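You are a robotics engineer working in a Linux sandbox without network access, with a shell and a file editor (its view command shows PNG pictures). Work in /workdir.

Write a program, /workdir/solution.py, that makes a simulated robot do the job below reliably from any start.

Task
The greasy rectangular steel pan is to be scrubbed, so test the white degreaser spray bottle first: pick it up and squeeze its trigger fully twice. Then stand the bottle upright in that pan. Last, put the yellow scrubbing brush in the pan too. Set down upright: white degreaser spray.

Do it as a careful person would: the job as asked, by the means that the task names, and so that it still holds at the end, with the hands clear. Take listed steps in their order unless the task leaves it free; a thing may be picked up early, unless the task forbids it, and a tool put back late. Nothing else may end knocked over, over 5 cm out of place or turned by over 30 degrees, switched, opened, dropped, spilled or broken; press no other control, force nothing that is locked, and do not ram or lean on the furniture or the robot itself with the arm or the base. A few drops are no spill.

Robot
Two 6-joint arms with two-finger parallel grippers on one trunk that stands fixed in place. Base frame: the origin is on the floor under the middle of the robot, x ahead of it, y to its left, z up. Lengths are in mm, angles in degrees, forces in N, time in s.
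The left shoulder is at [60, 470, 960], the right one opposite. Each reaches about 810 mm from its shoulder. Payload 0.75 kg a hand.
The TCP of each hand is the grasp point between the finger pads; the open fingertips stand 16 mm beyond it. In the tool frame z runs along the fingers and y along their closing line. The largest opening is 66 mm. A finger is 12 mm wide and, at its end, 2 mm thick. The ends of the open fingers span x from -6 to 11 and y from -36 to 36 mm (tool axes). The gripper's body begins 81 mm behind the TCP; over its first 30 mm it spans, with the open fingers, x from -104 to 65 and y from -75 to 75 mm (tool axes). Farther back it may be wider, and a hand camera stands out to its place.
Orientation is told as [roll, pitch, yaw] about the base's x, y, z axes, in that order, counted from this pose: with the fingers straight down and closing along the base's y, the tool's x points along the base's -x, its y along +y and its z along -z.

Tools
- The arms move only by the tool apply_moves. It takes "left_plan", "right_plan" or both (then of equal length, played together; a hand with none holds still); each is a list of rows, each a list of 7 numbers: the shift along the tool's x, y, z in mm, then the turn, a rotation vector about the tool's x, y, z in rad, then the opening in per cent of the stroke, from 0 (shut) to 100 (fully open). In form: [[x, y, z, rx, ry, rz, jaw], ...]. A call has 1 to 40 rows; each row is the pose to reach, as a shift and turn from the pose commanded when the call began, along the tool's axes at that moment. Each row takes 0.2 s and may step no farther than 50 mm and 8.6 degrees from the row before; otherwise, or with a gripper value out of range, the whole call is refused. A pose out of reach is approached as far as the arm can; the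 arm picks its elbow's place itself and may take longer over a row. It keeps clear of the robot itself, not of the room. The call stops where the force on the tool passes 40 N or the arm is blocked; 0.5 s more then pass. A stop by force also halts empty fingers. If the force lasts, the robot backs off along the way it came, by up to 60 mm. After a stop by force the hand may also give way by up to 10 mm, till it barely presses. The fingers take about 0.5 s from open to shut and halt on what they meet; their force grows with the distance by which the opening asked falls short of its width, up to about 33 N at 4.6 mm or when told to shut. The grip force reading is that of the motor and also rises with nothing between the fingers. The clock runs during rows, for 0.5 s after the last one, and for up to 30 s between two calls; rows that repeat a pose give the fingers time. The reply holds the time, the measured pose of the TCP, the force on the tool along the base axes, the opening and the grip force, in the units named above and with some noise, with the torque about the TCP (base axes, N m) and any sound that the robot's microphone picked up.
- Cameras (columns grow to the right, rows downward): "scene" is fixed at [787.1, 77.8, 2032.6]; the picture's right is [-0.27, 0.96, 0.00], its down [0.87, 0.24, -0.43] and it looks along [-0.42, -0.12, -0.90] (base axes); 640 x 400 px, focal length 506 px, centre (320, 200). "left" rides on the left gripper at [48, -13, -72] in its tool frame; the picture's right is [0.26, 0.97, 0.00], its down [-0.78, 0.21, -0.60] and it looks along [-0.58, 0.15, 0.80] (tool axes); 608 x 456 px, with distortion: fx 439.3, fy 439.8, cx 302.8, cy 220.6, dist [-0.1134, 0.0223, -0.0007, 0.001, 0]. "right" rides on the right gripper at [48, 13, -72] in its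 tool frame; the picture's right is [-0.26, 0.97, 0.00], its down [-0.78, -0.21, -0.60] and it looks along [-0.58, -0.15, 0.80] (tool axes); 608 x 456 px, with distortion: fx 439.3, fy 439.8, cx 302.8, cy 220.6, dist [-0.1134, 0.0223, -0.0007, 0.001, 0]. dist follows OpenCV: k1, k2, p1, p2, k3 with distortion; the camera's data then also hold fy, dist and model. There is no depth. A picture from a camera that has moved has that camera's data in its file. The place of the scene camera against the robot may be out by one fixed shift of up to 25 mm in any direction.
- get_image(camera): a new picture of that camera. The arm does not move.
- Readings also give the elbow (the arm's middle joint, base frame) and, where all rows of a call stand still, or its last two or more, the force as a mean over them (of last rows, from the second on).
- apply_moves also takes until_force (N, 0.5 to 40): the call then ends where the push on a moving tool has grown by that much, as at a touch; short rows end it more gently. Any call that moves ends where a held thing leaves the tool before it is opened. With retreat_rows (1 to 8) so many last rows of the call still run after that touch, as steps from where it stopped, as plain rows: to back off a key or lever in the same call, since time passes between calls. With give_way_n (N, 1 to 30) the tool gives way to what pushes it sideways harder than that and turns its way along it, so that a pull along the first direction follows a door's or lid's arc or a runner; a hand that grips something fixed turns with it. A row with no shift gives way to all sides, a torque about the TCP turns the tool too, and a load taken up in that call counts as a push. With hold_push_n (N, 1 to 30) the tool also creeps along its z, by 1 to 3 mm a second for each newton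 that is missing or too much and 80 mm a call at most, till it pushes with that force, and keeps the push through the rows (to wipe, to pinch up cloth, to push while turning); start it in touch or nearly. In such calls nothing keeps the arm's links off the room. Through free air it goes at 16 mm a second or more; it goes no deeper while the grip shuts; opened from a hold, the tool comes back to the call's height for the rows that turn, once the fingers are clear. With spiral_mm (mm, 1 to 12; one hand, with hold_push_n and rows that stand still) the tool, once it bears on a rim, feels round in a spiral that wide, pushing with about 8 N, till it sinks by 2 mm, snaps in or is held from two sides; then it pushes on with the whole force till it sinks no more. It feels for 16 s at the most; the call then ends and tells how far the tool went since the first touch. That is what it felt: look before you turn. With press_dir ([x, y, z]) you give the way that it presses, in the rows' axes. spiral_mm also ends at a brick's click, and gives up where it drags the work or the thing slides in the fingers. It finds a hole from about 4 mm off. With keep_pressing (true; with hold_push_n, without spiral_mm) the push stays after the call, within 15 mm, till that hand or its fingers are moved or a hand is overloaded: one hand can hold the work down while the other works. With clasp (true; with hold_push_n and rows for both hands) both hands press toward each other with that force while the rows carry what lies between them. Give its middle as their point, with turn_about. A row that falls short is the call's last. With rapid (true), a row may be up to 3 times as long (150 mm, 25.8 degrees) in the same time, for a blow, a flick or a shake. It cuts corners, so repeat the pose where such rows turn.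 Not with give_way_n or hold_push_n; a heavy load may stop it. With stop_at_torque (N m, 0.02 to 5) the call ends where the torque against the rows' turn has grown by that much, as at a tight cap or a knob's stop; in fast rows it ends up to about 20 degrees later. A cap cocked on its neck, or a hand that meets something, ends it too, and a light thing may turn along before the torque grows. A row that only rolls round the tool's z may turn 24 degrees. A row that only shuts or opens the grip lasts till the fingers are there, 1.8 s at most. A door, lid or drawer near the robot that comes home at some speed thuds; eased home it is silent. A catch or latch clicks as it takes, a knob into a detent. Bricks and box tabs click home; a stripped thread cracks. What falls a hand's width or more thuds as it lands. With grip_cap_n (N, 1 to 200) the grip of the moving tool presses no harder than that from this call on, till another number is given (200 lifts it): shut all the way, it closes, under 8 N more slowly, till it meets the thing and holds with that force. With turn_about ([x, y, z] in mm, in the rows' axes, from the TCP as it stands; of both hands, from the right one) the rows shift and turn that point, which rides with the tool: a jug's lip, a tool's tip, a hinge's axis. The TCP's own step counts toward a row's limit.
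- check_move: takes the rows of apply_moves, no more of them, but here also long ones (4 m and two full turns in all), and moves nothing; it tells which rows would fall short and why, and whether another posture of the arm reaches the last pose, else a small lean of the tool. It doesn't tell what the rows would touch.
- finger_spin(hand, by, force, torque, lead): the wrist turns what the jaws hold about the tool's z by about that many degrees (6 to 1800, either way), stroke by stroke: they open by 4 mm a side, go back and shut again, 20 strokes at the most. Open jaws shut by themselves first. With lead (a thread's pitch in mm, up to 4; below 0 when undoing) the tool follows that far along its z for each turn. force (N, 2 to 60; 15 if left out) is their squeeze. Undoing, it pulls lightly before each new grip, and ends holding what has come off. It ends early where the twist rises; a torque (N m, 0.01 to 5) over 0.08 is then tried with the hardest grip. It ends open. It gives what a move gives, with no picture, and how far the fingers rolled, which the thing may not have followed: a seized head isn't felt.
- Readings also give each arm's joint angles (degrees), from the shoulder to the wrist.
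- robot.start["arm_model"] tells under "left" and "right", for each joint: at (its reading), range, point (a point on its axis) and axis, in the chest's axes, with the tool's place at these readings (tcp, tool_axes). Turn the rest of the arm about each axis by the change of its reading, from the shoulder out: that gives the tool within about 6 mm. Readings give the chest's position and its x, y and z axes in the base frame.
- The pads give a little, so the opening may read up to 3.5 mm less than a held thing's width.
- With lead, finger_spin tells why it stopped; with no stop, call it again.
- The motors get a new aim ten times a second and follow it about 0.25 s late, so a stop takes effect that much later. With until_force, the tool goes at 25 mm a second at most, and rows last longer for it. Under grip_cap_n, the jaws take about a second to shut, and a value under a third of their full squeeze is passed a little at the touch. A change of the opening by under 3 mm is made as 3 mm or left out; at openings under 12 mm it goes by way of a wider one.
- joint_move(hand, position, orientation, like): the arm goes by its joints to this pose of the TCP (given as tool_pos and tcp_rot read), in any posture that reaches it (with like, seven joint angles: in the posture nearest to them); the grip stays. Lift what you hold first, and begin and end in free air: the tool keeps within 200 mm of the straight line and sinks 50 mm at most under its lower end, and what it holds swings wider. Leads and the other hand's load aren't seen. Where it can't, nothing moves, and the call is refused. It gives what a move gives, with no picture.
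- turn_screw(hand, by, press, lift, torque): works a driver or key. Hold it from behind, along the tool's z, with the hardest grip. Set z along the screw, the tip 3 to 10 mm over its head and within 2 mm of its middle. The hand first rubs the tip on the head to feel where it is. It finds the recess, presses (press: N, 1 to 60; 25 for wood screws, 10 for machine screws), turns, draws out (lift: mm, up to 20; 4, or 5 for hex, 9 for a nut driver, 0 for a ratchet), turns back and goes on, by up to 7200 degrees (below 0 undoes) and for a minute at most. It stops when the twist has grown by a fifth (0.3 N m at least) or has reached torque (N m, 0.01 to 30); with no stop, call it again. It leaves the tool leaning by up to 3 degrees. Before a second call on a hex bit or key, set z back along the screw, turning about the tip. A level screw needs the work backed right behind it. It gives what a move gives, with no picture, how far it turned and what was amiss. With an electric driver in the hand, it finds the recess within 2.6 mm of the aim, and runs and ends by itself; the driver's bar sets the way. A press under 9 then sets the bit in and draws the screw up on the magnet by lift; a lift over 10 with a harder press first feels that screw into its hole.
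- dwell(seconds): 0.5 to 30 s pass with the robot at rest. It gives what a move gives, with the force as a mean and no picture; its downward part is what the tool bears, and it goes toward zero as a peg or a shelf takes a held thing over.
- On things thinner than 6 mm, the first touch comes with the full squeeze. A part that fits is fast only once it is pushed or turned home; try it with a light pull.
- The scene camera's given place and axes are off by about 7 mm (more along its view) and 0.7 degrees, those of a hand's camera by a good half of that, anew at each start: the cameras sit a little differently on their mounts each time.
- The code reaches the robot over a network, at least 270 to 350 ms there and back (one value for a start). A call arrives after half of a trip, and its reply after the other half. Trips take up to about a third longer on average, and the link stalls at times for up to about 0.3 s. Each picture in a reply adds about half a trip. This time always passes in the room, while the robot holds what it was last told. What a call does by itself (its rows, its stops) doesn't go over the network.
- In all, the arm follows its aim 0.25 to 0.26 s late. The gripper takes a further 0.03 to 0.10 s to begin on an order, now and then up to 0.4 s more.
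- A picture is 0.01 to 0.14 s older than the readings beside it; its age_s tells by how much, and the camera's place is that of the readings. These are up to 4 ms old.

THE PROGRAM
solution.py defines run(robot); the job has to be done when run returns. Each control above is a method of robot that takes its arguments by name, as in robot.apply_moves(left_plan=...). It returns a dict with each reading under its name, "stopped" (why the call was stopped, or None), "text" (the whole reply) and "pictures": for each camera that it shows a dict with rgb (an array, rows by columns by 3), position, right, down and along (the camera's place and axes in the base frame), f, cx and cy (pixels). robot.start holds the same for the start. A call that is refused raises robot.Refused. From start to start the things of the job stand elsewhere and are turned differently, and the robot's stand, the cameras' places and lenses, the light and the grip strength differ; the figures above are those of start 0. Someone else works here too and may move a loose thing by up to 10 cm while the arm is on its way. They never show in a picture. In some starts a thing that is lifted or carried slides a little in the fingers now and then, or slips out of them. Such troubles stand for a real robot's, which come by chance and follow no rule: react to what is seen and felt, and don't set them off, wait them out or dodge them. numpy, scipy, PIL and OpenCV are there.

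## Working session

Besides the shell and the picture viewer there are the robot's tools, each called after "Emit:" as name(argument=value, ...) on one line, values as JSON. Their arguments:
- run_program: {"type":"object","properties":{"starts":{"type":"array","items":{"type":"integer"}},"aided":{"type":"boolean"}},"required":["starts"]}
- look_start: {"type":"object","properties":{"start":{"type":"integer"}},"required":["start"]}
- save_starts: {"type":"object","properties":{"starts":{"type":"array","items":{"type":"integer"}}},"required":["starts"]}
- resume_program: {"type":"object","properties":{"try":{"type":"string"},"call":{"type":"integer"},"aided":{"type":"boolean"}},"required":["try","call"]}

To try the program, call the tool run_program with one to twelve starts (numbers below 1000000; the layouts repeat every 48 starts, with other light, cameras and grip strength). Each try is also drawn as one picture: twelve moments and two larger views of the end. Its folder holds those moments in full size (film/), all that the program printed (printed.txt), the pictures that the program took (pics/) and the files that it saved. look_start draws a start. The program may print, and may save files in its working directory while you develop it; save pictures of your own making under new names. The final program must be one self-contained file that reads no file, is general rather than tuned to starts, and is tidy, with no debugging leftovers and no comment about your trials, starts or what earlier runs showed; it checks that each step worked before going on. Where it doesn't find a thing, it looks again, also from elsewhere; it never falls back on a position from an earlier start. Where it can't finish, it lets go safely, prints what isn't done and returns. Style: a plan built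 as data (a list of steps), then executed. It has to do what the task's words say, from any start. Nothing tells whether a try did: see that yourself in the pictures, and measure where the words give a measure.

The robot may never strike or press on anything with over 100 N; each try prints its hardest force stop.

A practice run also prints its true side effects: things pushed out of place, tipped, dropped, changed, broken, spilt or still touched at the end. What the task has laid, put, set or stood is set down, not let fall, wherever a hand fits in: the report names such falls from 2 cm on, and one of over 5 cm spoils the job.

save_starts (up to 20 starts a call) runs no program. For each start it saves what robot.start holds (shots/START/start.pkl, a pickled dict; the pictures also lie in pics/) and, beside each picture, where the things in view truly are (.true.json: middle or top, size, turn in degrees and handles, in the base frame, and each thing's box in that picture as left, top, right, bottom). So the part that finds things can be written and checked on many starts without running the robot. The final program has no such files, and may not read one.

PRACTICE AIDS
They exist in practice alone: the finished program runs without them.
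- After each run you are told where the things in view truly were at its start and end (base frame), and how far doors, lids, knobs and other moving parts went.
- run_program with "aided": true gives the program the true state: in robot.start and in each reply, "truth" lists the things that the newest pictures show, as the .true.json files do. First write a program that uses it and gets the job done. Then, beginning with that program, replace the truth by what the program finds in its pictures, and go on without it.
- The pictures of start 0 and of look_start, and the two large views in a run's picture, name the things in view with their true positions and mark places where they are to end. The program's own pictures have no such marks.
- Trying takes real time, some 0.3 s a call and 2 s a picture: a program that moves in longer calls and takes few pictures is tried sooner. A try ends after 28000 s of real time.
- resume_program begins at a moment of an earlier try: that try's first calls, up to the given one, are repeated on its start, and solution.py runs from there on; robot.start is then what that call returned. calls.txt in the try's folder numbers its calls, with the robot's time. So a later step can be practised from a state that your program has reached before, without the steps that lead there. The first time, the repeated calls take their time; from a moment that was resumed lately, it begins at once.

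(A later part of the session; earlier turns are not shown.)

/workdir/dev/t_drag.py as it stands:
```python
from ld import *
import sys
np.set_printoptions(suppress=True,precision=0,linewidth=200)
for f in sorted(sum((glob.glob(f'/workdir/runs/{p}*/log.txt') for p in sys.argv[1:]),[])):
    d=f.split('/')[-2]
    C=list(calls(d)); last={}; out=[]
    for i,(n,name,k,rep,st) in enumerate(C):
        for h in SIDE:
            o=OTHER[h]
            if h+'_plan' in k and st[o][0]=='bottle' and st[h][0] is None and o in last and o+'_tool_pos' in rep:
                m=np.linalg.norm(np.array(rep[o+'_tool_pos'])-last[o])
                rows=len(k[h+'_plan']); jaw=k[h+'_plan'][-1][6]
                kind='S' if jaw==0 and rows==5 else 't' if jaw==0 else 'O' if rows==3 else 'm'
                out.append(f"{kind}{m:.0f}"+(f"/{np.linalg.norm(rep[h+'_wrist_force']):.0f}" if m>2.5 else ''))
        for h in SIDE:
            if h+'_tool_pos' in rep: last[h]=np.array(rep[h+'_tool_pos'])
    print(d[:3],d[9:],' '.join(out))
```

Emit:
run_program(starts=[8149,8130,8114,8120,8122,8125,8127,8131,8135,8142,8147,8157], aided=true)

```text
start 8149: the program ran to its end; ended at 439 s after 214 calls; force stops 0; side effects: none; picture: runs/054_start8149/film.png
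truly, at the start (base frame, mm): white degreaser spray middle [440.0, -225.0, 1010.0], turned 41.0 degrees; degreaser trigger middle [415.0, -248.0, 1120.0], turned to -0.0 degrees (shut 0.0, open 22.0); gastro pan top [390.0, 150.0, 859.0], turned -172.0 degrees; scrubbing brush middle [361.0, -369.0, 897.0], turned 26.0 degrees; steam pan middle [390.0, 150.0, 905.0], turned -172.0 degrees
truly, at the end (base frame, mm): white degreaser spray middle [322.0, 98.0, 1014.0], turned 33.0 degrees; gastro pan top [390.0, 150.0, 859.0], turned -172.0 degrees; scrubbing brush middle [474.0, 168.0, 901.0], turned -84.0 degrees; steam pan middle [390.0, 150.0, 905.0], turned -172.0 degrees
truly, parts that move: degreaser trigger turns from 0 (shut) to 22 (open) degrees: -0 at the start, -0 to 22 on the way, -0 at the end; utensil drawer slides from 0 (shut) to 400 (open) mm: 0 at the start, 0 to 0 on the way, 0 at the end; dish soap pump slides from 0 (shut) to 20 (open) mm: -0 at the start, -0 to -0 on the way, -0 at the end; towel drawer slides from 0 (shut) to 400 (open) mm: 0 at the start, 0 to 0 on the way, 0 at the end
PULL 22 -9 [48.6, 31.0] 22.0
PULL 22 6 [50.6, 30.4] 22.0
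slide bottle 0 0
  setback: the right hand's camera doesn't see the brush
END calls 214 pics 68 t 438.4 cpu 45

start 8130: the program ran to its end; ended at 381 s after 174 calls; force stops 0; side effects: none; picture: runs/054_start8130/film.png
truly, at the start (base frame, mm): white degreaser spray middle [562.0, -204.0, 1010.0], turned -152.0 degrees; degreaser trigger middle [592.0, -188.0, 1120.0], turned to -0.0 degrees (shut 0.0, open 22.0); gastro pan top [434.0, 135.0, 859.0], turned -164.0 degrees; scrubbing brush middle [335.0, -278.0, 897.0], turned -16.0 degrees; steam pan middle [434.0, 135.0, 905.0], turned -164.0 degrees; sponge middle [700.0, 505.0, 871.0]
truly, at the end (base frame, mm): white degreaser spray middle [514.0, 123.0, 1014.0], turned -116.0 degrees; degreaser trigger middle [529.0, 154.0, 1124.0], turned to -0.0 degrees (shut 0.0, open 22.0); scrubbing brush middle [405.0, 101.0, 901.0], turned 66.0 degrees; steam pan middle [434.0, 135.0, 905.0], turned -164.0 degrees
truly, parts that move: degreaser trigger turns from 0 (shut) to 22 (open) degrees: -0 at the start, -0 to 22 on the way, -0 at the end; dish soap pump slides from 0 (shut) to 20 (open) mm: -0 at the start, -0 to -0 on the way, -0 at the end; sanitiser pump slides from 0 (shut) to 20 (open) mm: -0 at the start, -0 to -0 on the way, -0 at the end; utensil drawer slides from 0 (shut) to 400 (open) mm: 0 at the start, 0 to 0 on the way, 0 at the end
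PULL 22 -10 [50.0, 31.6] 22.0
PULL 22 -3 [49.0, 31.6] 22.0
END calls 174 pics 55 t 380.7 cpu 36

start 8114: the program ran to its end; ended at 391 s after 193 calls; force stops 0; side effects: none; picture: runs/054_start8114/film.png
truly, at the start (base frame, mm): white degreaser spray middle [427.0, -38.0, 1010.0], turned -140.0 degrees; degreaser trigger middle [453.0, -16.0, 1120.0], turned to -0.0 degrees (shut 0.0, open 22.0); gastro pan top [404.0, 328.0, 859.0], turned -16.0 degrees; scrubbing brush middle [320.0, -192.0, 897.0], turned 176.0 degrees; steam pan middle [404.0, 328.0, 905.0], turned -16.0 degrees; baked-on ramekin middle [549.0, -450.0, 878.0], turned -90.0 degrees
truly, at the end (base frame, mm): white degreaser spray middle [478.0, 248.0, 1014.0], turned -162.0 degrees; gastro pan top [404.0, 328.0, 859.0], turned -17.0 degrees; scrubbing brush middle [376.0, 371.0, 901.0], turned -3.0 degrees; steam pan middle [404.0, 328.0, 905.0], turned -17.0 degrees
truly, parts that move: degreaser trigger turns from 0 (shut) to 22 (open) degrees: -0 at the start, -0 to 22 on the way, -0 at the end; utensil drawer slides from 0 (shut) to 400 (open) mm: 0 at the start, 0 to 0 on the way, 0 at the end; dish soap pump slides from 0 (shut) to 20 (open) mm: -0 at the start, -0 to -0 on the way, -0 at the end; sanitiser pump slides from 0 (shut) to 20 (open) mm: -0 at the start, -0 to -0 on the way, -0 at the end
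slide bottle 3 0
PULL 22 4 [30.5, 48.4] 22.0
PULL 22 -3 [30.2, 46.9] 22.0
slide bottle 4 0
END calls 193 pics 62 t 390.4 cpu 48

start 8120: the program ran to its end; ended at 459 s after 227 calls; force stops 0; side effects: none; picture: runs/054_start8120/film.png
truly, at the start (base frame, mm): white degreaser spray middle [544.0, -252.0, 1010.0], turned -5.0 degrees; degreaser trigger middle [511.0, -249.0, 1120.0], turned to -0.0 degrees (shut 0.0, open 22.0); gastro pan top [470.0, 147.0, 859.0], turned 0.0 degrees; scrubbing brush middle [313.0, -110.0, 897.0], turned 5.0 degrees; steam pan middle [470.0, 147.0, 905.0], turned 0.0 degrees; baked-on ramekin middle [580.0, -593.0, 878.0], turned -90.0 degrees
truly, at the end (base frame, mm): white degreaser spray middle [409.0, 108.0, 1014.0], turned -4.0 degrees; gastro pan top [470.0, 147.0, 859.0], turned 0.0 degrees; scrubbing brush middle [548.0, 153.0, 901.0], turned -85.0 degrees; steam pan middle [470.0, 147.0, 905.0], turned 0.0 degrees
truly, parts that move: degreaser trigger turns from 0 (shut) to 22 (open) degrees: -0 at the start, -0 to 22 on the way, -0 at the end; sanitiser pump slides from 0 (shut) to 20 (open) mm: -0 at the start, -0 to -0 on the way, -0 at the end; utensil drawer slides from 0 (shut) to 400 (open) mm: 0 at the start, 0 to 0 on the way, 0 at the end; dish soap pump slides from 0 (shut) to 20 (open) mm: -0 at the start, -0 to -0 on the way, -0 at the end
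PULL 22 9 [50.5, 31.9] 22.0
PULL 22 8 [50.5, 31.3] 22.0
slide bottle 3 0
slide brush 0 3
END calls 227 pics 68 t 458.4 cpu 36

start 8122: the program ran to its end; ended at 483 s after 231 calls; force stops 0; side effects: none; picture: runs/054_start8122/film.png
truly, at the start (base frame, mm): white degreaser spray middle [621.0, -171.0, 1010.0], turned 138.0 degrees; degreaser trigger middle [646.0, -194.0, 1120.0], turned to -0.0 degrees (shut 0.0, open 22.0); gastro pan top [484.0, 181.0, 859.0], turned -85.0 degrees; scrubbing brush middle [447.0, -236.0, 897.0], turned 105.0 degrees; steam pan middle [484.0, 181.0, 905.0], turned -85.0 degrees
truly, at the end (base frame, mm): white degreaser spray middle [450.0, 98.0, 1014.0], turned 170.0 degrees; degreaser trigger middle [484.0, 92.0, 1124.0], turned to -0.0 degrees (shut 0.0, open 22.0); gastro pan top [484.0, 181.0, 859.0], turned -85.0 degrees; scrubbing brush middle [516.0, 181.0, 901.0], turned -69.0 degrees; steam pan middle [484.0, 181.0, 905.0], turned -85.0 degrees
truly, parts that move: degreaser trigger turns from 0 (shut) to 22 (open) degrees: -0 at the start, -0 to 22 on the way, -0 at the end; sanitiser pump slides from 0 (shut) to 20 (open) mm: -0 at the start, -0 to -0 on the way, -0 at the end; dish soap pump slides from 0 (shut) to 20 (open) mm: -0 at the start, -0 to -0 on the way, -0 at the end; utensil drawer slides from 0 (shut) to 400 (open) mm: 0 at the start, 0 to 0 on the way, 0 at the end
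PULL 22 -9 [50.7, 31.8] 22.0
PULL 22 -10 [50.7, 32.2] 22.0
slide brush -1 4
END calls 231 pics 70 t 482.2 cpu 38

start 8125: the program ran to its end; ended at 451 s after 226 calls; force stops 0; side effects: none; picture: runs/054_start8125/film.png
truly, at the start (base frame, mm): white degreaser spray middle [528.0, -306.0, 1010.0], turned 37.0 degrees; degreaser trigger middle [501.0, -326.0, 1120.0], turned to -0.0 degrees (shut 0.0, open 22.0); gastro pan top [444.0, 103.0, 859.0], turned -5.0 degrees; scrubbing brush middle [356.0, -273.0, 897.0], turned 131.0 degrees; steam pan middle [444.0, 103.0, 905.0], turned -5.0 degrees
truly, at the end (base frame, mm): white degreaser spray middle [511.0, 67.0, 1014.0], turned -29.0 degrees; degreaser trigger middle [482.0, 84.0, 1124.0], turned to -0.0 degrees (shut 0.0, open 22.0); gastro pan top [444.0, 103.0, 859.0], turned -5.0 degrees; scrubbing brush middle [366.0, 101.0, 901.0], turned -109.0 degrees; steam pan middle [444.0, 103.0, 905.0], turned -5.0 degrees
truly, parts that move: degreaser trigger turns from 0 (shut) to 22 (open) degrees: -0 at the start, -0 to 22 on the way, -0 at the end; sanitiser pump slides from 0 (shut) to 20 (open) mm: -0 at the start, -0 to -0 on the way, -0 at the end; utensil drawer slides from 0 (shut) to 400 (open) mm: 0 at the start, 0 to 0 on the way, 0 at the end; dish soap pump slides from 0 (shut) to 20 (open) mm: -0 at the start, -0 to -0 on the way, -0 at the end; towel drawer slides from 0 (shut) to 400 (open) mm: 0 at the start, 0 to 0 on the way, 0 at the end
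  setback: the bottle has been moved
PULL 22 -1 [50.4, 32.4] 22.0
slide bottle 1 0
PULL 22 3 [50.4, 31.8] 22.0
slide bottle 9 0
END calls 226 pics 71 t 450.7 cpu 46

start 8127: the program ran to its end; ended at 468 s after 239 calls; force stops 0; side effects: none; picture: runs/054_start8127/film.png
truly, at the start (base frame, mm): white degreaser spray middle [626.0, -151.0, 1010.0], turned -31.0 degrees; degreaser trigger middle [598.0, -133.0, 1120.0], turned to -0.0 degrees (shut 0.0, open 22.0); gastro pan top [504.0, 126.0, 859.0], turned -81.0 degrees; scrubbing brush middle [380.0, -351.0, 897.0], turned 25.0 degrees; steam pan middle [504.0, 126.0, 905.0], turned -81.0 degrees
truly, at the end (base frame, mm): white degreaser spray middle [470.0, 41.0, 1014.0], turned -34.0 degrees; degreaser trigger middle [442.0, 60.0, 1124.0], turned to -0.0 degrees (shut 0.0, open 22.0); scrubbing brush middle [537.0, 174.0, 901.0], turned 113.0 degrees; steam pan middle [504.0, 126.0, 905.0], turned -81.0 degrees
truly, parts that move: degreaser trigger turns from 0 (shut) to 22 (open) degrees: -0 at the start, -0 to 22 on the way, -0 at the end; sanitiser pump slides from 0 (shut) to 20 (open) mm: -0 at the start, -0 to -0 on the way, -0 at the end; dish soap pump slides from 0 (shut) to 20 (open) mm: -0 at the start, -0 to -0 on the way, -0 at the end; utensil drawer slides from 0 (shut) to 400 (open) mm: 0 at the start, 0 to 0 on the way, 0 at the end
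slide bottle 4 0
PULL 22 6 [50.3, 31.1] 22.0
PULL 22 6 [50.7, 31.1] 22.0
slide bottle 3 0
END calls 239 pics 75 t 467.6 cpu 51

start 8131: the program ran to its end; ended at 764 s after 379 calls; force stops 0; side effects: none; picture: runs/054_start8131/film.png
truly, at the start (base frame, mm): white degreaser spray middle [560.0, -146.0, 1010.0], turned 101.0 degrees; degreaser trigger middle [567.0, -179.0, 1120.0], turned to -0.0 degrees (shut 0.0, open 22.0); gastro pan top [460.0, 125.0, 859.0], turned -179.0 degrees; scrubbing brush middle [473.0, -316.0, 897.0], turned -11.0 degrees; steam pan middle [460.0, 125.0, 905.0], turned -179.0 degrees
truly, at the end (base frame, mm): white degreaser spray middle [391.0, 82.0, 1014.0], turned -171.0 degrees; degreaser trigger middle [424.0, 88.0, 1124.0], turned to -0.0 degrees (shut 0.0, open 22.0); gastro pan top [460.0, 125.0, 859.0], turned -179.0 degrees; scrubbing brush middle [539.0, 128.0, 901.0], turned -90.0 degrees; steam pan middle [460.0, 125.0, 905.0], turned -179.0 degrees
truly, parts that move: degreaser trigger turns from 0 (shut) to 22 (open) degrees: -0 at the start, -0 to 22 on the way, -0 at the end; dish soap pump slides from 0 (shut) to 20 (open) mm: -0 at the start, -0 to -0 on the way, -0 at the end; utensil drawer slides from 0 (shut) to 400 (open) mm: 0 at the start, 0 to 0 on the way, 0 at the end; sanitiser pump slides from 0 (shut) to 20 (open) mm: -0 at the start, -0 to -0 on the way, -0 at the end; towel drawer slides from 0 (shut) to 400 (open) mm: 0 at the start, 0 to 0 on the way, 0 at the end
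slide bottle 2 0
  setback: a pose is out of the left arm's reach
slide bottle 29 0
slide bottle 21 0
PULL 22 0 [47.1, 31.9] 22.0
PULL 22 -7 [49.9, 31.9] 22.0
  setback: the brush has been moved
slide brush 5 10
END calls 379 pics 113 t 763.4 cpu 86

start 8135: the program ran to its end; ended at 394 s after 204 calls; force stops 0; side effects: none; picture: runs/054_start8135/film.png
truly, at the start (base frame, mm): white degreaser spray middle [513.0, -291.0, 1010.0], turned -51.0 degrees; degreaser trigger middle [492.0, -265.0, 1120.0], turned to -0.0 degrees (shut 0.0, open 22.0); gastro pan top [414.0, 154.0, 859.0], turned -154.0 degrees; scrubbing brush middle [306.0, -308.0, 897.0], turned -64.0 degrees; steam pan middle [414.0, 154.0, 905.0], turned -154.0 degrees; sponge middle [700.0, 555.0, 871.0]
truly, at the end (base frame, mm): white degreaser spray middle [349.0, 86.0, 1014.0], turned -54.0 degrees; degreaser trigger middle [329.0, 113.0, 1124.0], turned to -0.0 degrees (shut 0.0, open 22.0); scrubbing brush middle [467.0, 192.0, 901.0], turned 82.0 degrees; steam pan middle [414.0, 154.0, 905.0], turned -155.0 degrees
truly, parts that move: degreaser trigger turns from 0 (shut) to 22 (open) degrees: -0 at the start, -0 to 22 on the way, -0 at the end; sanitiser pump slides from 0 (shut) to 20 (open) mm: -0 at the start, -0 to -0 on the way, -0 at the end; utensil drawer slides from 0 (shut) to 400 (open) mm: 0 at the start, 0 to 0 on the way, 0 at the end; dish soap pump slides from 0 (shut) to 20 (open) mm: -0 at the start, -0 to -0 on the way, -0 at the end; towel drawer slides from 0 (shut) to 400 (open) mm: 0 at the start, 0 to 0 on the way, 0 at the end
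PULL 22 -15 [46.1, 31.9] 22.0
PULL 22 1 [49.7, 31.9] 22.0
slide bottle 5 0
END calls 204 pics 65 t 393.6 cpu 39

start 8142: the program ran to its end; ended at 413 s after 177 calls; force stops 0; side effects: none; picture: runs/054_start8142/film.png
truly, at the start (base frame, mm): white degreaser spray middle [597.0, -184.0, 1010.0], turned -33.0 degrees; degreaser trigger middle [568.0, -166.0, 1120.0], turned to -0.0 degrees (shut 0.0, open 22.0); gastro pan top [428.0, 98.0, 859.0], turned 82.0 degrees; scrubbing brush middle [451.0, -401.0, 897.0], turned 68.0 degrees; steam pan middle [428.0, 98.0, 905.0], turned 82.0 degrees
truly, at the end (base frame, mm): white degreaser spray middle [377.0, 192.0, 1014.0], turned 2.0 degrees; degreaser trigger middle [343.0, 191.0, 1124.0], turned to -0.0 degrees (shut 0.0, open 22.0); gastro pan top [428.0, 98.0, 859.0], turned 82.0 degrees; scrubbing brush middle [457.0, 97.0, 901.0], turned 53.0 degrees; steam pan middle [428.0, 98.0, 905.0], turned 82.0 degrees
truly, parts that move: degreaser trigger turns from 0 (shut) to 22 (open) degrees: -0 at the start, -0 to 22 on the way, -0 at the end; dish soap pump slides from 0 (shut) to 20 (open) mm: -0 at the start, -0 to -0 on the way, -0 at the end; utensil drawer slides from 0 (shut) to 400 (open) mm: 0 at the start, 0 to 0 on the way, 0 at the end
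PULL 22 4 [48.2, 31.8] 22.0
PULL 22 1 [48.8, 31.8] 22.0
END calls 176 pics 55 t 412.6 cpu 51

start 8147: the program ran to its end; ended at 489 s after 249 calls; force stops 0; side effects: none; picture: runs/054_start8147/film.png
truly, at the start (base frame, mm): white degreaser spray middle [623.0, -170.0, 1010.0], turned 36.0 degrees; degreaser trigger middle [596.0, -190.0, 1120.0], turned to -0.0 degrees (shut 0.0, open 22.0); gastro pan top [516.0, 40.0, 859.0], turned 0.0 degrees; scrubbing brush middle [345.0, -293.0, 897.0], turned -40.0 degrees; steam pan middle [516.0, 40.0, 905.0], turned 0.0 degrees
truly, at the end (base frame, mm): white degreaser spray middle [559.0, 0.0, 1014.0], turned -51.0 degrees; gastro pan top [516.0, 40.0, 859.0], turned 0.0 degrees; scrubbing brush middle [513.0, 93.0, 901.0], turned -1.0 degrees; steam pan middle [516.0, 40.0, 905.0], turned 0.0 degrees
truly, parts that move: degreaser trigger turns from 0 (shut) to 22 (open) degrees: -0 at the start, -0 to 22 on the way, -0 at the end; utensil drawer slides from 0 (shut) to 400 (open) mm: 0 at the start, 0 to 0 on the way, 0 at the end; dish soap pump slides from 0 (shut) to 20 (open) mm: -0 at the start, -0 to -0 on the way, -0 at the end; sanitiser pump slides from 0 (shut) to 20 (open) mm: -0 at the start, -0 to -0 on the way, -0 at the end
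PULL 22 2 [50.0, 31.2] 22.0
PULL 22 -3 [50.0, 30.8] 22.0
slide bottle 7 0
END calls 249 pics 78 t 488.0 cpu 40

start 8157: the program ran to its end; ended at 444 s after 213 calls; force stops 0; side effects: none; picture: runs/054_start8157/film.png
truly, at the start (base frame, mm): white degreaser spray middle [649.0, -172.0, 1010.0], turned 164.0 degrees; degreaser trigger middle [682.0, -181.0, 1120.0], turned to -0.0 degrees (shut 0.0, open 22.0); gastro pan top [470.0, 143.0, 859.0], turned 0.0 degrees; scrubbing brush middle [429.0, -117.0, 897.0], turned 126.0 degrees; steam pan middle [470.0, 143.0, 905.0], turned 0.0 degrees
truly, at the end (base frame, mm): white degreaser spray middle [391.0, 106.0, 1014.0], turned -129.0 degrees; degreaser trigger middle [412.0, 132.0, 1124.0], turned to -0.0 degrees (shut 0.0, open 22.0); gastro pan top [470.0, 143.0, 859.0], turned 0.0 degrees; scrubbing brush middle [554.0, 132.0, 901.0], turned -77.0 degrees; steam pan middle [470.0, 143.0, 905.0], turned 0.0 degrees
truly, parts that move: degreaser trigger turns from 0 (shut) to 22 (open) degrees: -0 at the start, -0 to 22 on the way, -0 at the end; sanitiser pump slides from 0 (shut) to 20 (open) mm: -0 at the start, -0 to -0 on the way, -0 at the end; dish soap pump slides from 0 (shut) to 20 (open) mm: -0 at the start, -0 to -0 on the way, -0 at the end; utensil drawer slides from 0 (shut) to 400 (open) mm: 0 at the start, 0 to 0 on the way, 0 at the end
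PULL 22 -3 [49.4, 32.0] 22.0
PULL 22 -4 [50.2, 32.0] 21.6
slide brush 6 14
  setback: the brush has turned in the fingers
END calls 213 pics 66 t 443.4 cpu 45
```

```bash
cd /workdir; grep -v "bottle sc\|brush sc\|brushlook\|survey" runs/054_start8131/log.txt | cut -c1-170; grep -c "heard: click" runs/054_*/log.txt | tr '\n' ' '; cd dev; python t_drag.py 054; grep -h "heard" ../runs/05[34]_*/log.txt | grep -v click | head
```

```text
take the hands out of the view
find the pan, the bottle and the brush
pick up the bottle
   [8 t13] pick right bottle bearing 90 dip -8
   [8 t13] route right 2 legs
   [30 t52] picked right bottle open 31.9 grip [  0.5   4.6 208.8] bias [-5.6 -8.9  6.1] true [ 582.6 -117.6  911. ] yaw -78 tilt 1
bring the free hand to the trigger
   [30 t52] route right 3 legs
   [37 t82] SLIDE bottle grip [ -0.2  10.8 211.1] turn 0 open 30.7 true [ 350.2 -105.8  919. ] yaw 26 tilt 3
   [37 t82] carried to [ 333.2 -106.   915.2] yaw 30 err 3.7 open 30.7 q [ 29.  18.  99. -81. -95.  64.]
  setback: a pose is out of the left arm's reach
bring the free hand to the trigger
   [55 t112] route right 4 legs
   [62 t140] carried to [321.2 -70.1 921.2] yaw -51 err 1.4 open 29.8 q [ 67.  -1. 125.  36. -52. -30.]
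   [71 t156] touch 2.5 xy [-0.6  0.2] open 29.8 true [329.  -81.9 855. ] yaw -52 tilt 0
pick up the bottle
   [75 t165] route right 2 legs
   [80 t177] pick left bottle bearing -10 dip -8
   [80 t177] route left 2 legs
   [101 t210] SLIDE bottle grip [  9.1  -1.3 240.5] turn 0 open 31.0 true [ 335.9 -106.9  881. ] yaw -51 tilt 2
   [103 t214] picked left bottle open 31.0 grip [  9.1  -1.3 240.5] bias [ -6.4 -25.4   5. ] true [ 339.9 -114.9  907. ] yaw -51 tilt 2
bring the free hand to the trigger
   [106 t222] carried to [ 333.4 -120.2  920.4] yaw -52 err 3.8 open 31.0 q [ 66.  24.  83.   9. -27.  -8.]
   [115 t238] touch 1.1 xy [-1.8  0.2] open 31.0 true [ 338.9 -113.9  855. ] yaw -51 tilt 0
pick up the bottle
   [120 t252] pick left bottle bearing -10 dip -8
   [137 t281] SLIDE bottle grip [ 11.3  -2.5 231.3] turn 0 open 30.4 true [ 345.9 -131.9  888. ] yaw -51 tilt 1
   [139 t284] picked left bottle open 30.4 grip [ 11.3  -2.5 231.3] bias [ -1.3 -23.7   4.9] true [ 348.9 -138.9  912. ] yaw -51 tilt 1
bring the free hand to the trigger
   [142 t295] carried to [441.  -69.7 918.3] yaw -18 err 2.5 open 30.4 q [ 64.  31.  72.  58. -40. -55.]
   [151 t311] touch 3.5 xy [0.4 1.2] open 30.1 true [445.8 -67.2 855. ] yaw -16 tilt 1
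pick up the bottle
   [160 t335] pick right bottle bearing 40 dip -8
   [160 t335] route right 2 legs
   [182 t370] picked right bottle open 31.9 grip [  3.3   3.6 211.4] bias [ -6.8 -11.7   6. ] true [445.7 -65.3 916. ] yaw -15 tilt 0
bring the free hand to the trigger
   [185 t382] carried to [ 331.8 -100.9  923.1] yaw 40 err 2.3 open 31.9 q [ 37.  -2. 125. -53. -61.  44.]
squeeze the trigger fully
   [206 t419] TEXT apply_moves ['heard: click']
   [207 t421] SHUT 48.4 true [ 345.9 -104.   932. ] yaw 38 tilt 4 trigger 22.0
   [210 t426] PULL 22 0 0.57 widths [47.1, 31.9] trigger 22.0 true [ 345.8 -103.9  934. ] yaw 37 tilt 3
squeeze the trigger fully again
   [219 t454] TEXT apply_moves ['heard: click']
   [220 t456] SHUT 49.9 true [ 344.8 -106.9  936. ] yaw 37 tilt 2 trigger 22.0
   [223 t461] PULL 22 -7 0.63 widths [49.9, 31.9] trigger 22.0 true [ 346.4 -110.3  937. ] yaw 31 tilt 1
stand the bottle upright in the pan
   [233 t488] route right 2 legs
   [237 t501] carried to [ 371.5   87.4 1000.5] yaw 18 err 4.8 open 31.9 q [ 61.  18.  81.   5. -20.  -4.]
   [238 t501] over pan sc 0.57 seen 0.56 bias [ -6.8 -11.7   6. ] believed [-73.9 -45.5 139.5] true [383.6  78.8 994. ] yaw 11 tilt 3 inpan [ 77.2  44.9 139. ]
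   [252 t527] touch -0.7 xy [ 0.4 -0.5] open 31.9 true [390.6  83.9 858. ] yaw 10 tilt 2 inpan [70.1 39.9  3. ]
pick up the brush
   [261 t544] pick right brush bearing 0 dip 74
  setback: the brush has been moved
pick up the brush
   [285 t580] pick right brush bearing 0 dip 74
   [302 t608] picked right brush open 21.7 grip [-3.4 -1.6 68.4] bias [ 11.4 -15.1   0.6] true [ 541. -297.  994.] yaw -9 tilt 1
put the brush in the pan
   [305 t618] carried to [320.2 -98.4 917.8] yaw -30 err 2.5 open 21.7 q [ 64.  20.  80. -20.  83.  97.]
   [314 t634] touch -1.1 xy [ 0.6 -0.1] open 21.7 true [ 319. -107.  855.] yaw -31 tilt 0
pick up the brush
   [323 t651] pick left brush bearing 0 dip 60
   [323 t651] route left 2 legs
   [343 t682] SLIDE brush grip [-2.3 -0.4 75.8] turn 10 open 23.9 true [ 325. -117.  977.] yaw -27 tilt 21
   [345 t686] picked left brush open 23.9 grip [-2.3 -0.4 75.8] bias [  5.7 -25.    4.3] true [ 323. -116.  990.] yaw -27 tilt 21
put the brush in the pan
   [345 t686] route left 3 legs
   [350 t710] carried to [ 562.6  104.1 1036.3] yaw -91 err 2.1 open 23.9 q [ 28.  25.  56.  26.  66. -69.]
   [351 t710] over pan sc 0.96 seen 0.44 bias [  7.  -24.    4.3] believed [103.9 -20.  177. ] true [ 549.  116. 1007.] yaw -92 tilt 23 inpan [-88.8  10.6 152. ]
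   [370 t746] touch -5.9 xy [-0.1 -1.8] open 23.9 true [539. 124. 859.] yaw -90 tilt 0 inpan [-79.    2.4   4. ]
take the hands clear and look the work over
The job is done.
END calls 379 pics 113 t 763.4 cpu 86
runs/054_start8114/log.txt:2 runs/054_start8120/log.txt:2 runs/054_start8122/log.txt:2 runs/054_start8125/log.txt:2 runs/054_start8127/log.txt:2 runs/054_start8130/log.txt:2 runs/054_start8131/log.txt:2 runs/054_start8135/log.txt:2 runs/054_start8142/log.txt:2 runs/054_start8147/log.txt:2 runs/054_start8149/log.txt:2 runs/054_start8157/log.txt:2 054 8114 m1 m1 m1 m1 m1 m6/23 S2 t2 O2 m2 m1 m5/25 S2 t1 O1 m3/8 m0
054 8120 m1 m1 m1 m1 m1 m1 m2 S3/18 t2 O3/19 m4/19 m1 m0 m1 m2 S2 t2 O3/6 m7/18 m2 m0
054 8122 m1 m1 m1 m1 m1 m1 m2 m2 S2 t3/28 O1 m2 m1 O0 m0 m0 m1 m2 S1 t1 O1 m1 m1 m0
054 8125 m0 m0 m1 m0 m0 m0 m1 m2 S1 t2 O3/5 m1 m0 m1 m1 m1 S1 t2 O3/6 m1 m0 m0
054 8127 m0 m0 m0 m0 m0 m0 m1 S5/13 t2 O6/4 m2 m0 m0 m0 S5/7 t2 O5/2 m2 m0 m0
054 8130 m1 m1 m1 m1 m1 m1 m1 m1 S2 t1 O1 m4/10 m4/27 m0 m0 m0 m0 m0 S1 t2 O1 m2 m0 m0
054 8131 m1 m1 m1 m1 m1 m1 m1 m1 m1 m1 m1 m5/31 m0 S0 t2 O1 m4/32 m0 m3/25 m0 S1 t2 O0 m2 m0 m0
054 8135 m0 m0 m0 m0 m0 m0 m2 m1 S4/11 t4/24 O6/12 m1 m0 m2 S5/4 t4/29 O5/11 m1 m0
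054 8142 m1 m1 m1 m1 m0 m3/14 m1 S2 t3/18 O5/5 m9/9 m6/17 m0 m2 m1 S2 t4/18 O6/5 m7/12 m6/16 m1
054 8147 m0 m0 m0 m0 m0 m1 m0 S3/19 t3/30 O3/12 m3/5 m2 m0 m1 m0 S2 t1 O3/12 m1 m0 m0
054 8149 m0 m1 m1 m1 m1 m2 m2 S3/10 t1 O3/9 m3/27 m0 m1 m0 m2 m1 S3/15 t1 O4/23 m2 m2 m1
054 8157 m1 m1 m1 m0 m0 m0 m2 m3/16 S2 t2 O1 m0 m0 m0 m3/10 m4/16 S2 t3/26 O1 m1 m1 m0
```

```bash
cd /workdir/dev; cat src/a_geom.py src/c_shapes.py src/e_space.py
```

```text
"""Tests the degreaser spray, stands it in the steel pan and lays the scrubbing brush beside it.

One hand holds the bottle by its neck while the other squeezes the trigger against the collar.
The job is the list PLAN at the end of this file. run() always takes the first step that isn't
done, so a step that went wrong, or was undone by someone, is taken up again.
"""

import heapq
import itertools
import warnings
from contextlib import contextmanager
from dataclasses import dataclass
from functools import cache, cached_property, partial

import cv2
import numpy as np
from scipy.spatial.transform import Rotation


class Setback(Exception):
    """A step did not work; the plan is taken up again at the first thing that is still undone."""


class Refusal(Setback):
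    """The robot refused a call, and nothing has moved."""


# ---------------------------------------------------------------- geometry
# A pose is a 4 x 4 matrix in the base frame; lengths in mm, angles in degrees.

UP = np.array([0.0, 0.0, 1.0])


def spin(axis, degrees):
    c, s = np.cos(np.radians(degrees)), np.sin(np.radians(degrees))
    i, j = {"x": (1, 2), "y": (2, 0), "z": (0, 1)}[axis]
    matrix = np.eye(3)
    matrix[i, i], matrix[i, j], matrix[j, i], matrix[j, j] = c, -s, s, c
    return matrix


def pose_of(place=(0, 0, 0), axes=None):
    pose = np.eye(4)
    pose[:3, 3] = place
    if axes is not None:
        pose[:3, :3] = axes
    return pose


def standing(x, y, z, yaw):
    return pose_of((x, y, z), spin("z", yaw))


def inverse(pose):
    return pose_of(-pose[:3, :3].T @ pose[:3, 3], pose[:3, :3].T)


def apply(pose, points):
    return np.asarray(points, float) @ pose[:3, :3].T + pose[:3, 3]


def shifted(pose, by):
    return pose_of(pose[:3, 3] + by, pose[:3, :3])


def turned(pose, axes, about):
    """The pose turned by a base-frame rotation about a base-frame point."""
    return pose_of(about + axes @ (pose[:3, 3] - about), axes @ pose[:3, :3])


def backed(pose, distance):
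    """A tool pose drawn back along its fingers."""
    return shifted(pose, -distance * pose[:3, 2])


def turn_vector(axes):
    return Rotation.from_matrix(axes).as_rotvec()


def turn_matrix(vector):
    return Rotation.from_rotvec(vector).as_matrix()


def angle_between(a, b):
    return np.degrees(np.linalg.norm(turn_vector(a[:3, :3].T @ b[:3, :3])))


def distance(a, b):
    return np.linalg.norm(a[:3, 3] - b[:3, 3])


def blend(a, b, share):
    turn = turn_matrix(share * turn_vector(a[:3, :3].T @ b[:3, :3]))
    return pose_of((1 - share) * a[:3, 3] + share * b[:3, 3], a[:3, :3] @ turn)


def wrap(degrees):
    return (degrees + 180) % 360 - 180


def heading(vector):
    return np.degrees(np.arctan2(vector[1], vector[0]))


def yaw_of(pose):
    return heading(pose[:3, 0])


def unit(vector):
    return vector / (np.linalg.norm(vector, axis=-1, keepdims=True) + 1e-9)


def righting(axis):
    """The smallest rotation that makes a direction vertical."""
    pivot = np.cross(axis, UP)
    return turn_matrix(unit(pivot) * np.arctan2(np.linalg.norm(pivot), axis[2]))


# ---------------------------------------------------------------- shapes
# A shape is a list of convex parts, each given by its corner points. A thing's origin is
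# the middle of its foot; x runs toward the bottle's nozzle or along the brush or the pan.

COUNTER = 855.0
BOTTLE_RADIUS, BOTTLE_HEIGHT = 42.0, 310.0
COLLAR, COLLAR_RADIUS = 252.5, 16.4
PAN_HEIGHT, PAN_FLOOR = 100.0, 4.0
PAN_OUTSIDE, PAN_MOUTH, PAN_BOTTOM = np.array([[162.5, 132.5], [147.5, 117.5], [135.0, 105.0]])
BRUSH_HEIGHT = 84.0


def lathe(*rings):
    angles = np.linspace(0, 2 * np.pi, 28, endpoint=False)
    return np.array([(r * np.cos(a), r * np.sin(a), z) for z, r in rings for a in angles])


def plate(half_width, *corners):
    """An x-z polygon, thickened along y."""
    return np.array([(x, y, z) for x, z in corners for y in (-half_width, half_width)], float)


def slab(heights, *corners):
    """An x-y polygon, mirrored in y and thickened along z."""
    return np.array([(x, s * y, z) for x, y in corners for s in (-1, 1) for z in heights], float)


def tube(half_width, half_depth, *path):
    """An oval tube along an x-z path, as one part for each stretch."""
    path = np.array(path, float)
    across = unit(np.gradient(path, axis=0))[:, ::-1] * (-1, 1)
    angles = np.linspace(0, 2 * np.pi, 12, endpoint=False)
    rings = [[(x + half_depth * np.cos(a) * u, half_width * np.sin(a), z + half_depth * np.cos(a) * v)
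              for a in angles] for (x, z), (u, v) in zip(path, across)]
    return [np.array(a + b) for a, b in zip(rings, rings[1:])]


def rounded_rectangle(half, radius, z):
    angles = np.radians([0, 22.5, 45, 67.5, 90])
    return np.array([(sx * (half[0] - radius + radius * np.cos(a)),
                      sy * (half[1] - radius + radius * np.sin(a)), z)
                     for sx in (-1, 1) for sy in (-1, 1) for a in angles])


BOTTLE_BODY = [
    lathe((0, 39), (4, 42), (50, 42), (95, 42), (138, 42), (146, 41.5), (152, 38.8), (191, 20)),
    lathe((191, 20), (215, 16.1)),
    lathe((215, 16.1), (236.6, 19.1), (240.6, 18.5), (252.5, 12.6)),
    lathe((252.5, 16.4), (272, 16.4)),
]
TRIGGER_PIVOT, TRIGGER_STOP = np.array([33.5, 0, 293]), 22
TRIGGER = [
    plate(5.3, (27, 289), (36.1, 288.4), (42.2, 264.5), (34.2, 262.5)),
    plate(5.3, (42.2, 264.5), (34.2, 262.5), (50.7, 237.1), (55.2, 239.6)),
]
BOTTLE_HEAD = [
    plate(10.2, (-13.3, 272), (11.8, 272), (15.8, 292), (-20.1, 288.5)),
    plate(10.4, (-34.8, 291), (-19, 287.7), (41.6, 294.7), (41, 307), (39, 310), (-22.5, 308.4),
          (-28.8, 305.7), (-32.5, 299.3)),
    plate(7.2, (41, 295.7), (54.7, 295.7), (54.7, 308.8), (41, 308.8)),
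]
BRUSH_PARTS = [
    slab((25.5, 32.5), (-81, 16), (-74, 24), (0, 29.2), (41.6, 31.6), (57, 26.8), (74.5, 12.5), (82, 4)),
    *tube(13.7, 8.5, (-61.5, 32), (-66.5, 58), (-62, 68.5), (-51, 75.5), (0, 75.5), (36.5, 75), (48, 67.6),
          (53, 56.5), (59, 32)),
]


@dataclass(frozen=True, eq=False)
class Look:
    """How a thing shows in a picture."""
    parts: list
    colour: str         # its entry in View.channel
    reverse: float      # worth of an edge whose contrast runs the wrong way
    middle: tuple       # the point that it is turned about in a fit
    inside: list        # points that show its colour


def bottle_look(pulled):
    trigger = [TRIGGER_PIVOT + (part - TRIGGER_PIVOT) @ spin("y", pulled).T for part in TRIGGER]
    return Look(BOTTLE_BODY + BOTTLE_HEAD + trigger, "white", 0.7, (0, 0, 240),
                [(0, 0, z) for z in (30, 70, 150, 180, 210, 240, 300)])


BOTTLE = bottle_look(0)
PLAIN_BOTTLE = Look(BOTTLE_BODY, "white", 0.5, (0, 0, 130), BOTTLE.inside)
NECK = Look(BOTTLE_BODY[1:3], "white", 0.7, (0, 0, 225), [(0, 0, 225)])
BRUSH = Look(BRUSH_PARTS, "yellow", 0.0, (0, 0, 60),
             [(x, 0, z) for x in (-45, -15, 15, 45) for z in (35, 75)])
PAN = Look([rounded_rectangle(PAN_MOUTH, 22, PAN_HEIGHT)], "brown", 0.0, (0, 0, PAN_HEIGHT),
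           [(x, y, PAN_HEIGHT) for x in (-100, -35, 35, 100) for y in (-70, 0, 70)])


def finger_parts(opening):
    """Both fingers in the tool's frame."""
    sections = ((16.6, -2.3, 7.7, 0, 1.6), (-45, -22.6, 21, 5.3, 26))
    return [np.array([(x, side * (opening / 2 + y), z) for z, low, high, inner, outer in sections
                      for x in (low, high) for y in (inner, outer)]) for side in (-1, 1)]


FULL_OPENING = 66.0
FINGERS = Look(finger_parts(FULL_OPENING), "black", 0.0, (0, 0, 16), [(0, -37, 8), (0, 37, 8)])


# ---------------------------------------------------------------- clearance
# A solid is a list of boxes (low corner, high corner, radius added all round). What moves is
# checked as a cloud of points against such boxes.

BOTTLE_SOLID = [((0, 0, 10), (0, 0, 140), BOTTLE_RADIUS), ((0, 0, 140), (0, 0, 265), 19),
                ((-35, -10, 272), (55, 10, BOTTLE_HEIGHT), 0), ((30, -5, 237), (55, 5, 290), 0)]
BRUSH_SOLID = [((-62, -12, 0), (62, 12, 15), 20), ((-62, -5, 33), (55, 5, BRUSH_HEIGHT - 9), 9)]
PAN_SOLID = [box for low, high, inside in ((0, 50, PAN_BOTTOM + 3), (50, PAN_HEIGHT, PAN_MOUTH - 3))
             for s in (-1, 1) for box in (
                 ((s * inside[0], 10 - PAN_OUTSIDE[1], low), (s * PAN_OUTSIDE[0], PAN_OUTSIDE[1] - 10, high), 0),
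                 ((10 - PAN_OUTSIDE[0], s * inside[1], low), (PAN_OUTSIDE[0] - 10, s * PAN_OUTSIDE[1], high), 0))]
SOLID = {"bottle": BOTTLE_SOLID, "brush": BRUSH_SOLID, "pan": PAN_SOLID}
LOOK = {"bottle": BOTTLE, "brush": BRUSH, "pan": PAN}
GRIPPER_SOLID = [((-38, -77, -110), (25, 77, -70), 0), ((-118, -25, -150), (-38, 25, -88), 0),
                 ((25, -32, -105), (68, 32, -68), 0), ((-42, -42, -215), (38, 42, -110), 0)]
TRUNK_SOLID = [((-150, -110, 0), (40, 110, 1500), 0), ((-100, -350, 0), (80, 350, 930), 0)]
LINK_RADIUS = 45.0


def finger_solid(opening):
    return [((-half, side * opening / 2, back), (half, side * (opening / 2 + thick), front), 0) for side in (-1, 1)
            for back, front, half, thick in ((-8, 16, 9, 8), (-38, -8, 18, 20), (-70, -38, 27, 30))]


def corners_of(low, high, radius=0):
    low, high = np.minimum(low, high) - radius, np.maximum(low, high) + radius
    return np.array(list(itertools.product(*zip(low, high))), float)


def cloud_of(solid, spacing=32):
    """Points along the edges of a solid's boxes."""
    points = []
    for low, high, _ in solid:
        marks = [np.linspace(a, b, int(abs(b - a) // spacing) + 2) for a, b in zip(low, high)]
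        points += [p for p in itertools.product(*marks) if sum(v in ends for v, *ends in zip(p, low, high)) >= 2]
    return np.array(points, float)


NARROW_OPENING = 45.0       # enough for the brush's handle, where room is short
HAND_CLOUD, NARROW_CLOUD = (cloud_of(GRIPPER_SOLID + finger_solid(width)) for width in (FULL_OPENING, NARROW_OPENING))
CLOUD = {"bottle": np.concatenate([lathe((0, 42), (50, 42), (100, 42), (146, 42), (191, 20))[::2],
                                   *BOTTLE_HEAD, *TRIGGER]),
         "brush": slab((0, 16, 33), (-81, 16), (-74, 24), (-40, 27), (0, 29), (42, 32), (70, 17), (82, 4))}


def link_pose(start, end):
    """A frame at `start` whose x runs to `end`."""
    along = end - start
    rise = np.degrees(np.arctan2(along[2], np.hypot(*along[:2])))
    return pose_of(start, spin("z", heading(along)) @ spin("y", -rise))


def arm_solids(hand, posture, opening):
    """An arm as a list of (solid, pose)."""
    tool, elbow, wrist = forward(hand, posture)
    return [(GRIPPER_SOLID + finger_solid(opening), tool),
            ([((0, 0, 0), (FOREARM, 0, 0), LINK_RADIUS)], link_pose(elbow, wrist)),
            ([((0, 0, 0), (UPPER_ARM, 0, 0), LINK_RADIUS)], link_pose(shoulder(hand), elbow))]


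class Obstacles:
    def __init__(self, solids):
        boxes = [(pose, np.array(low, float), np.array(high, float), radius)
                 for solid, pose in solids for low, high, radius in solid]
        self.axes = np.array([pose[:3, :3] for pose, _, _, _ in boxes])
        self.middles = np.array([apply(pose, (low + high) / 2) for pose, low, high, _ in boxes])[:, None]
        self.halves = np.array([abs(high - low) / 2 for _, low, high, _ in boxes])[:, None]
        self.radii = np.array([radius for _, _, _, radius in boxes])[:, None]

    def gaps(self, points):
        """For each point, how far it is from the nearest box; below zero inside one."""
        beyond = np.abs((points - self.middles) @ self.axes) - self.halves
        outside = np.linalg.norm(np.maximum(beyond, 0), axis=2)
        return (outside + np.minimum(beyond.max(2), 0) - self.radii).min(0)

    def gap(self, cloud, pose):
        return self.gaps(apply(pose, cloud)).min()

    def arm_gap(self, hand, posture, cloud=HAND_CLOUD):
        tool, elbow, wrist = forward(hand, posture)
        forearm = np.linspace(elbow, wrist, 7)
        gaps = self.gaps(np.concatenate([forearm, apply(tool, cloud)]))
        return min(gaps[:7].min() - LINK_RADIUS, gaps[7:].min())


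def joint_path(start, goal):
    """The postures on the way when all joints turn evenly from one posture to another."""
    return list(np.linspace(start, goal, int(np.abs(goal - start).max() // 3) + 2))


def joins(a, b):
    """Whether the postures of two nearby poses join up; a straight wrist's two rolls may turn against each other."""
    return np.abs(a - b).max() < 60 or max(abs(a[4]), abs(b[4])) < 5 and abs((a - b)[3] + (a - b)[5]) < 20


def line_path(hand, start, goal):
    """The postures that take the tool straight from a posture to a pose; None if out of reach."""
    origin, path = forward(hand, start)[0], [start]
    count = int(max(distance(origin, goal) / 10, angle_between(origin, goal) / 2)) + 1
    for share in np.arange(1, count + 1) / count:
        posture = nearest_posture(hand, blend(origin, goal, share), path[-1])
        if posture is None or not joins(posture, path[-1]):
            return None
        path.append(posture)
    return path


def eased(hand, path):
    """A path as an arm with the bottle can go it: where the shoulder can't draw back, the elbow keeps the height."""
    result = path[:1]
    for posture in path[1:]:
        steps = [leaning(hand, posture, lean) for lean in np.arange(result[-1][1], posture[1], -2)]
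        if any(step is None for step in steps):
            return None
        if steps and overload(hand, steps[0]) > 0:
            result.append(steps[0])
        else:
            result += (steps if len(steps) > 1 else []) + [posture]
    return result if all(joins(*pair) for pair in itertools.pairwise(result)) else None


def level_path(hand, start, goal):
    """Like joint_path, but for an arm with the bottle, which stays upright; None where it can't."""
    first, last = forward(hand, start)[0], forward(hand, goal)[0]
    count = int(max(np.abs(goal - start)[:3].max(), angle_between(first, last)) / 1.5) + 1
    path = [start]
    for share in np.arange(1, count + 1) / count:
        posture = posture_with(hand, (start + share * (goal - start))[:3], blend(first, last, share)[:3, :3], path[-1])
        if posture is None or not joins(posture, path[-1]):
            return None
        path.append(posture)
    return eased(hand, path)


def stops_near(hand, posture, most_lean):
    """Postures that have the tool above, or above and behind, where a posture has it."""
    tool = forward(hand, posture)[0]
    stops = [nearest_posture(hand, shifted(backed(tool, back), up * UP), posture)
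             for up, back in ((50, 0), (100, 0), (60, 80), (200, 60), (200, 160))]
    stops = [leaning(hand, stop, most_lean) if stop is not None and stop[1] > most_lean else stop for stop in stops]
    return [stop for stop in stops if stop is not None]


def swung(hand, start, goal):
    """The posture, if any, that has the goal's waist and tool axes with the start's shoulder and elbow."""
    posture = posture_with(hand, (goal[0], *start[1:3]), forward(hand, goal)[0][:3, :3], goal)
    return [] if posture is None else [posture]


def detours_near(posture):
    """Postures that have the arm drawn in, raised or swung aside from a posture."""
    shapes = PARKED[1:], (-8, 50, 0, 110, posture[5]), (posture[1] - 12, posture[2] + 12, *posture[3:])
    return [np.array([posture[0] + aside, *shape]) for aside in (0, -18, 18) for shape in shapes]


def free_route(hand, start, goal, fields, cloud, level, roomy):
    """The legs of a way between two postures that keeps about `roomy` mm from all obstacles, or None.

    `fields` lists obstacles with how sure they are. Near its ends the way may be as close to them as these are."""
    ends = [(forward(hand, posture)[0], [field.arm_gap(hand, posture, cloud) for field, _ in fields])
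            for posture in (start, goal)]

    def narrowness(leg):
        worst = 0.0
        for posture in leg[len(leg) // 2:] + leg[:len(leg) // 2]:
            tool = forward(hand, posture)[0]
            for k, (field, sureness) in enumerate(fields):
                wanted = min(roomy, *(gaps[k] - 4 + 0.15 * distance(tool, end) for end, gaps in ends))
                worst = max(worst, sureness * (wanted - field.arm_gap(hand, posture, cloud)))
            if worst > 0.7 * roomy:
                return np.inf
        return 12 * max(worst - 2, 0)

    def awkwardness(leg):
        """Following a line, a nearly straight wrist has to whirl about."""
        return 2 * sum(abs(b[3] - a[3]) + 2 for a, b in itertools.pairwise(leg) if abs(b[4]) < 6) if level else 0

    def length(a, b):
        return np.linalg.norm((a - b) * (1, 1, 1, 0.4, 0.4, 0.4))

    most_lean = max(farthest_lean(hand, goal) - 0.5, start[1]) if level else np.inf
    stops = [goal] + stops_near(hand, start, most_lean) + stops_near(hand, goal, most_lean)
    stops += swung(hand, start, goal) if level else detours_near(start) + detours_near(goal)
    # A* over the stops; a leg is worked out only when its turn comes, and then queued again with its extra costs.
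    order, reached = itertools.count(), set()
    queue = [(0.0, next(order), 0.0, -1, [[start]], True)]
    while queue:
        bound, _, cost, stop, legs, checked = heapq.heappop(queue)
        if stop in reached:
            continue
        if not checked:
            leg = level_path(hand, legs[-1][-1], stops[stop]) if level else joint_path(legs[-1][-1], stops[stop])
            extra = np.inf if leg is None else narrowness(leg) + awkwardness(leg)
            if extra < np.inf:
                heapq.heappush(queue, (bound + extra, next(order), cost + extra, stop, legs + [leg], True))
        elif stop == 0:
            return legs[1:]
        else:
            reached.add(stop)
            for k, posture in enumerate(stops):
                further = cost + 15 + length(legs[-1][-1], posture)
                heapq.heappush(queue, (further + length(posture, goal), next(order), further, k, legs, False))
    return None
```

```bash
cd /workdir; ls -d runs/*_start* | wc -l; grep -l "slipped out" runs/*/log.txt runs/*/printed.txt 2>/dev/null; grep -h "setback" runs/04[0-9]*/log.txt runs/05*/log.txt | sed 's/row [0-9]*/row/' | cut -c1-80 | sort | uniq -c | sort -rn; grep -h "heard" runs/*/log.txt | sed 's/.*heard/heard/' | sort | uniq -c
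```

```text
207
runs/045_start6043/log.txt
runs/045_start7001/log.txt
runs/045_start7014/log.txt
runs/045_start7019/log.txt
runs/045_start7042/log.txt
runs/045_start6043/printed.txt
runs/045_start7001/printed.txt
runs/045_start7014/printed.txt
runs/045_start7019/printed.txt
runs/045_start7042/printed.txt
     40   setback: there is no free place on the counter for the bottle
     26   setback: not seen: brush
     24   setback: a pose is out of the right arm's reach
     17   setback: a move was stopped: stopped in row (right hand): the force on the too
     15   setback: the brush has been moved
     13   setback: a move was stopped: stopped in row (left hand): the force on the tool
     12   setback: the brush has turned in the fingers
      9   setback: the bottle has been moved
      8   setback: no hand can bring the brush into the pan
      7   setback: a move was stopped: stopped (left hand): the force on the tool passed
      6   setback: the right hand's camera doesn't see the brush
      5   setback: the brush has moved
      5   setback: no hand can reach the bottle
      4   setback: the right hand's camera doesn't see the bottle
      4   setback: the left hand's camera doesn't see the bottle
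      4   setback: the brush slipped out of the right hand
      3   setback: the bottle is turned otherwise than it seemed
      3   setback: a pose is out of the left arm's reach
      1   setback: the left hand's camera doesn't see the brush
      1   setback: the brush slipped out of the left hand
      1   setback: the bottle met something on its way down
      1   setback: the bottle has slid in the fingers
      1   setback: the bottle did not get over its place in the pan
      1   setback: a move was stopped: stopped in row (right hand): the arm was blocked 
      1   setback: a move was stopped: stopped (right hand): the force on the tool passe
      2 heard: click', 'stops so far: 1']
      4 heard: click', 'stops so far: 1, the hardest at 40 N']
    311 heard: click']
      5 heard: thud']
      1 heard: thud, thud, thud, thud']
```

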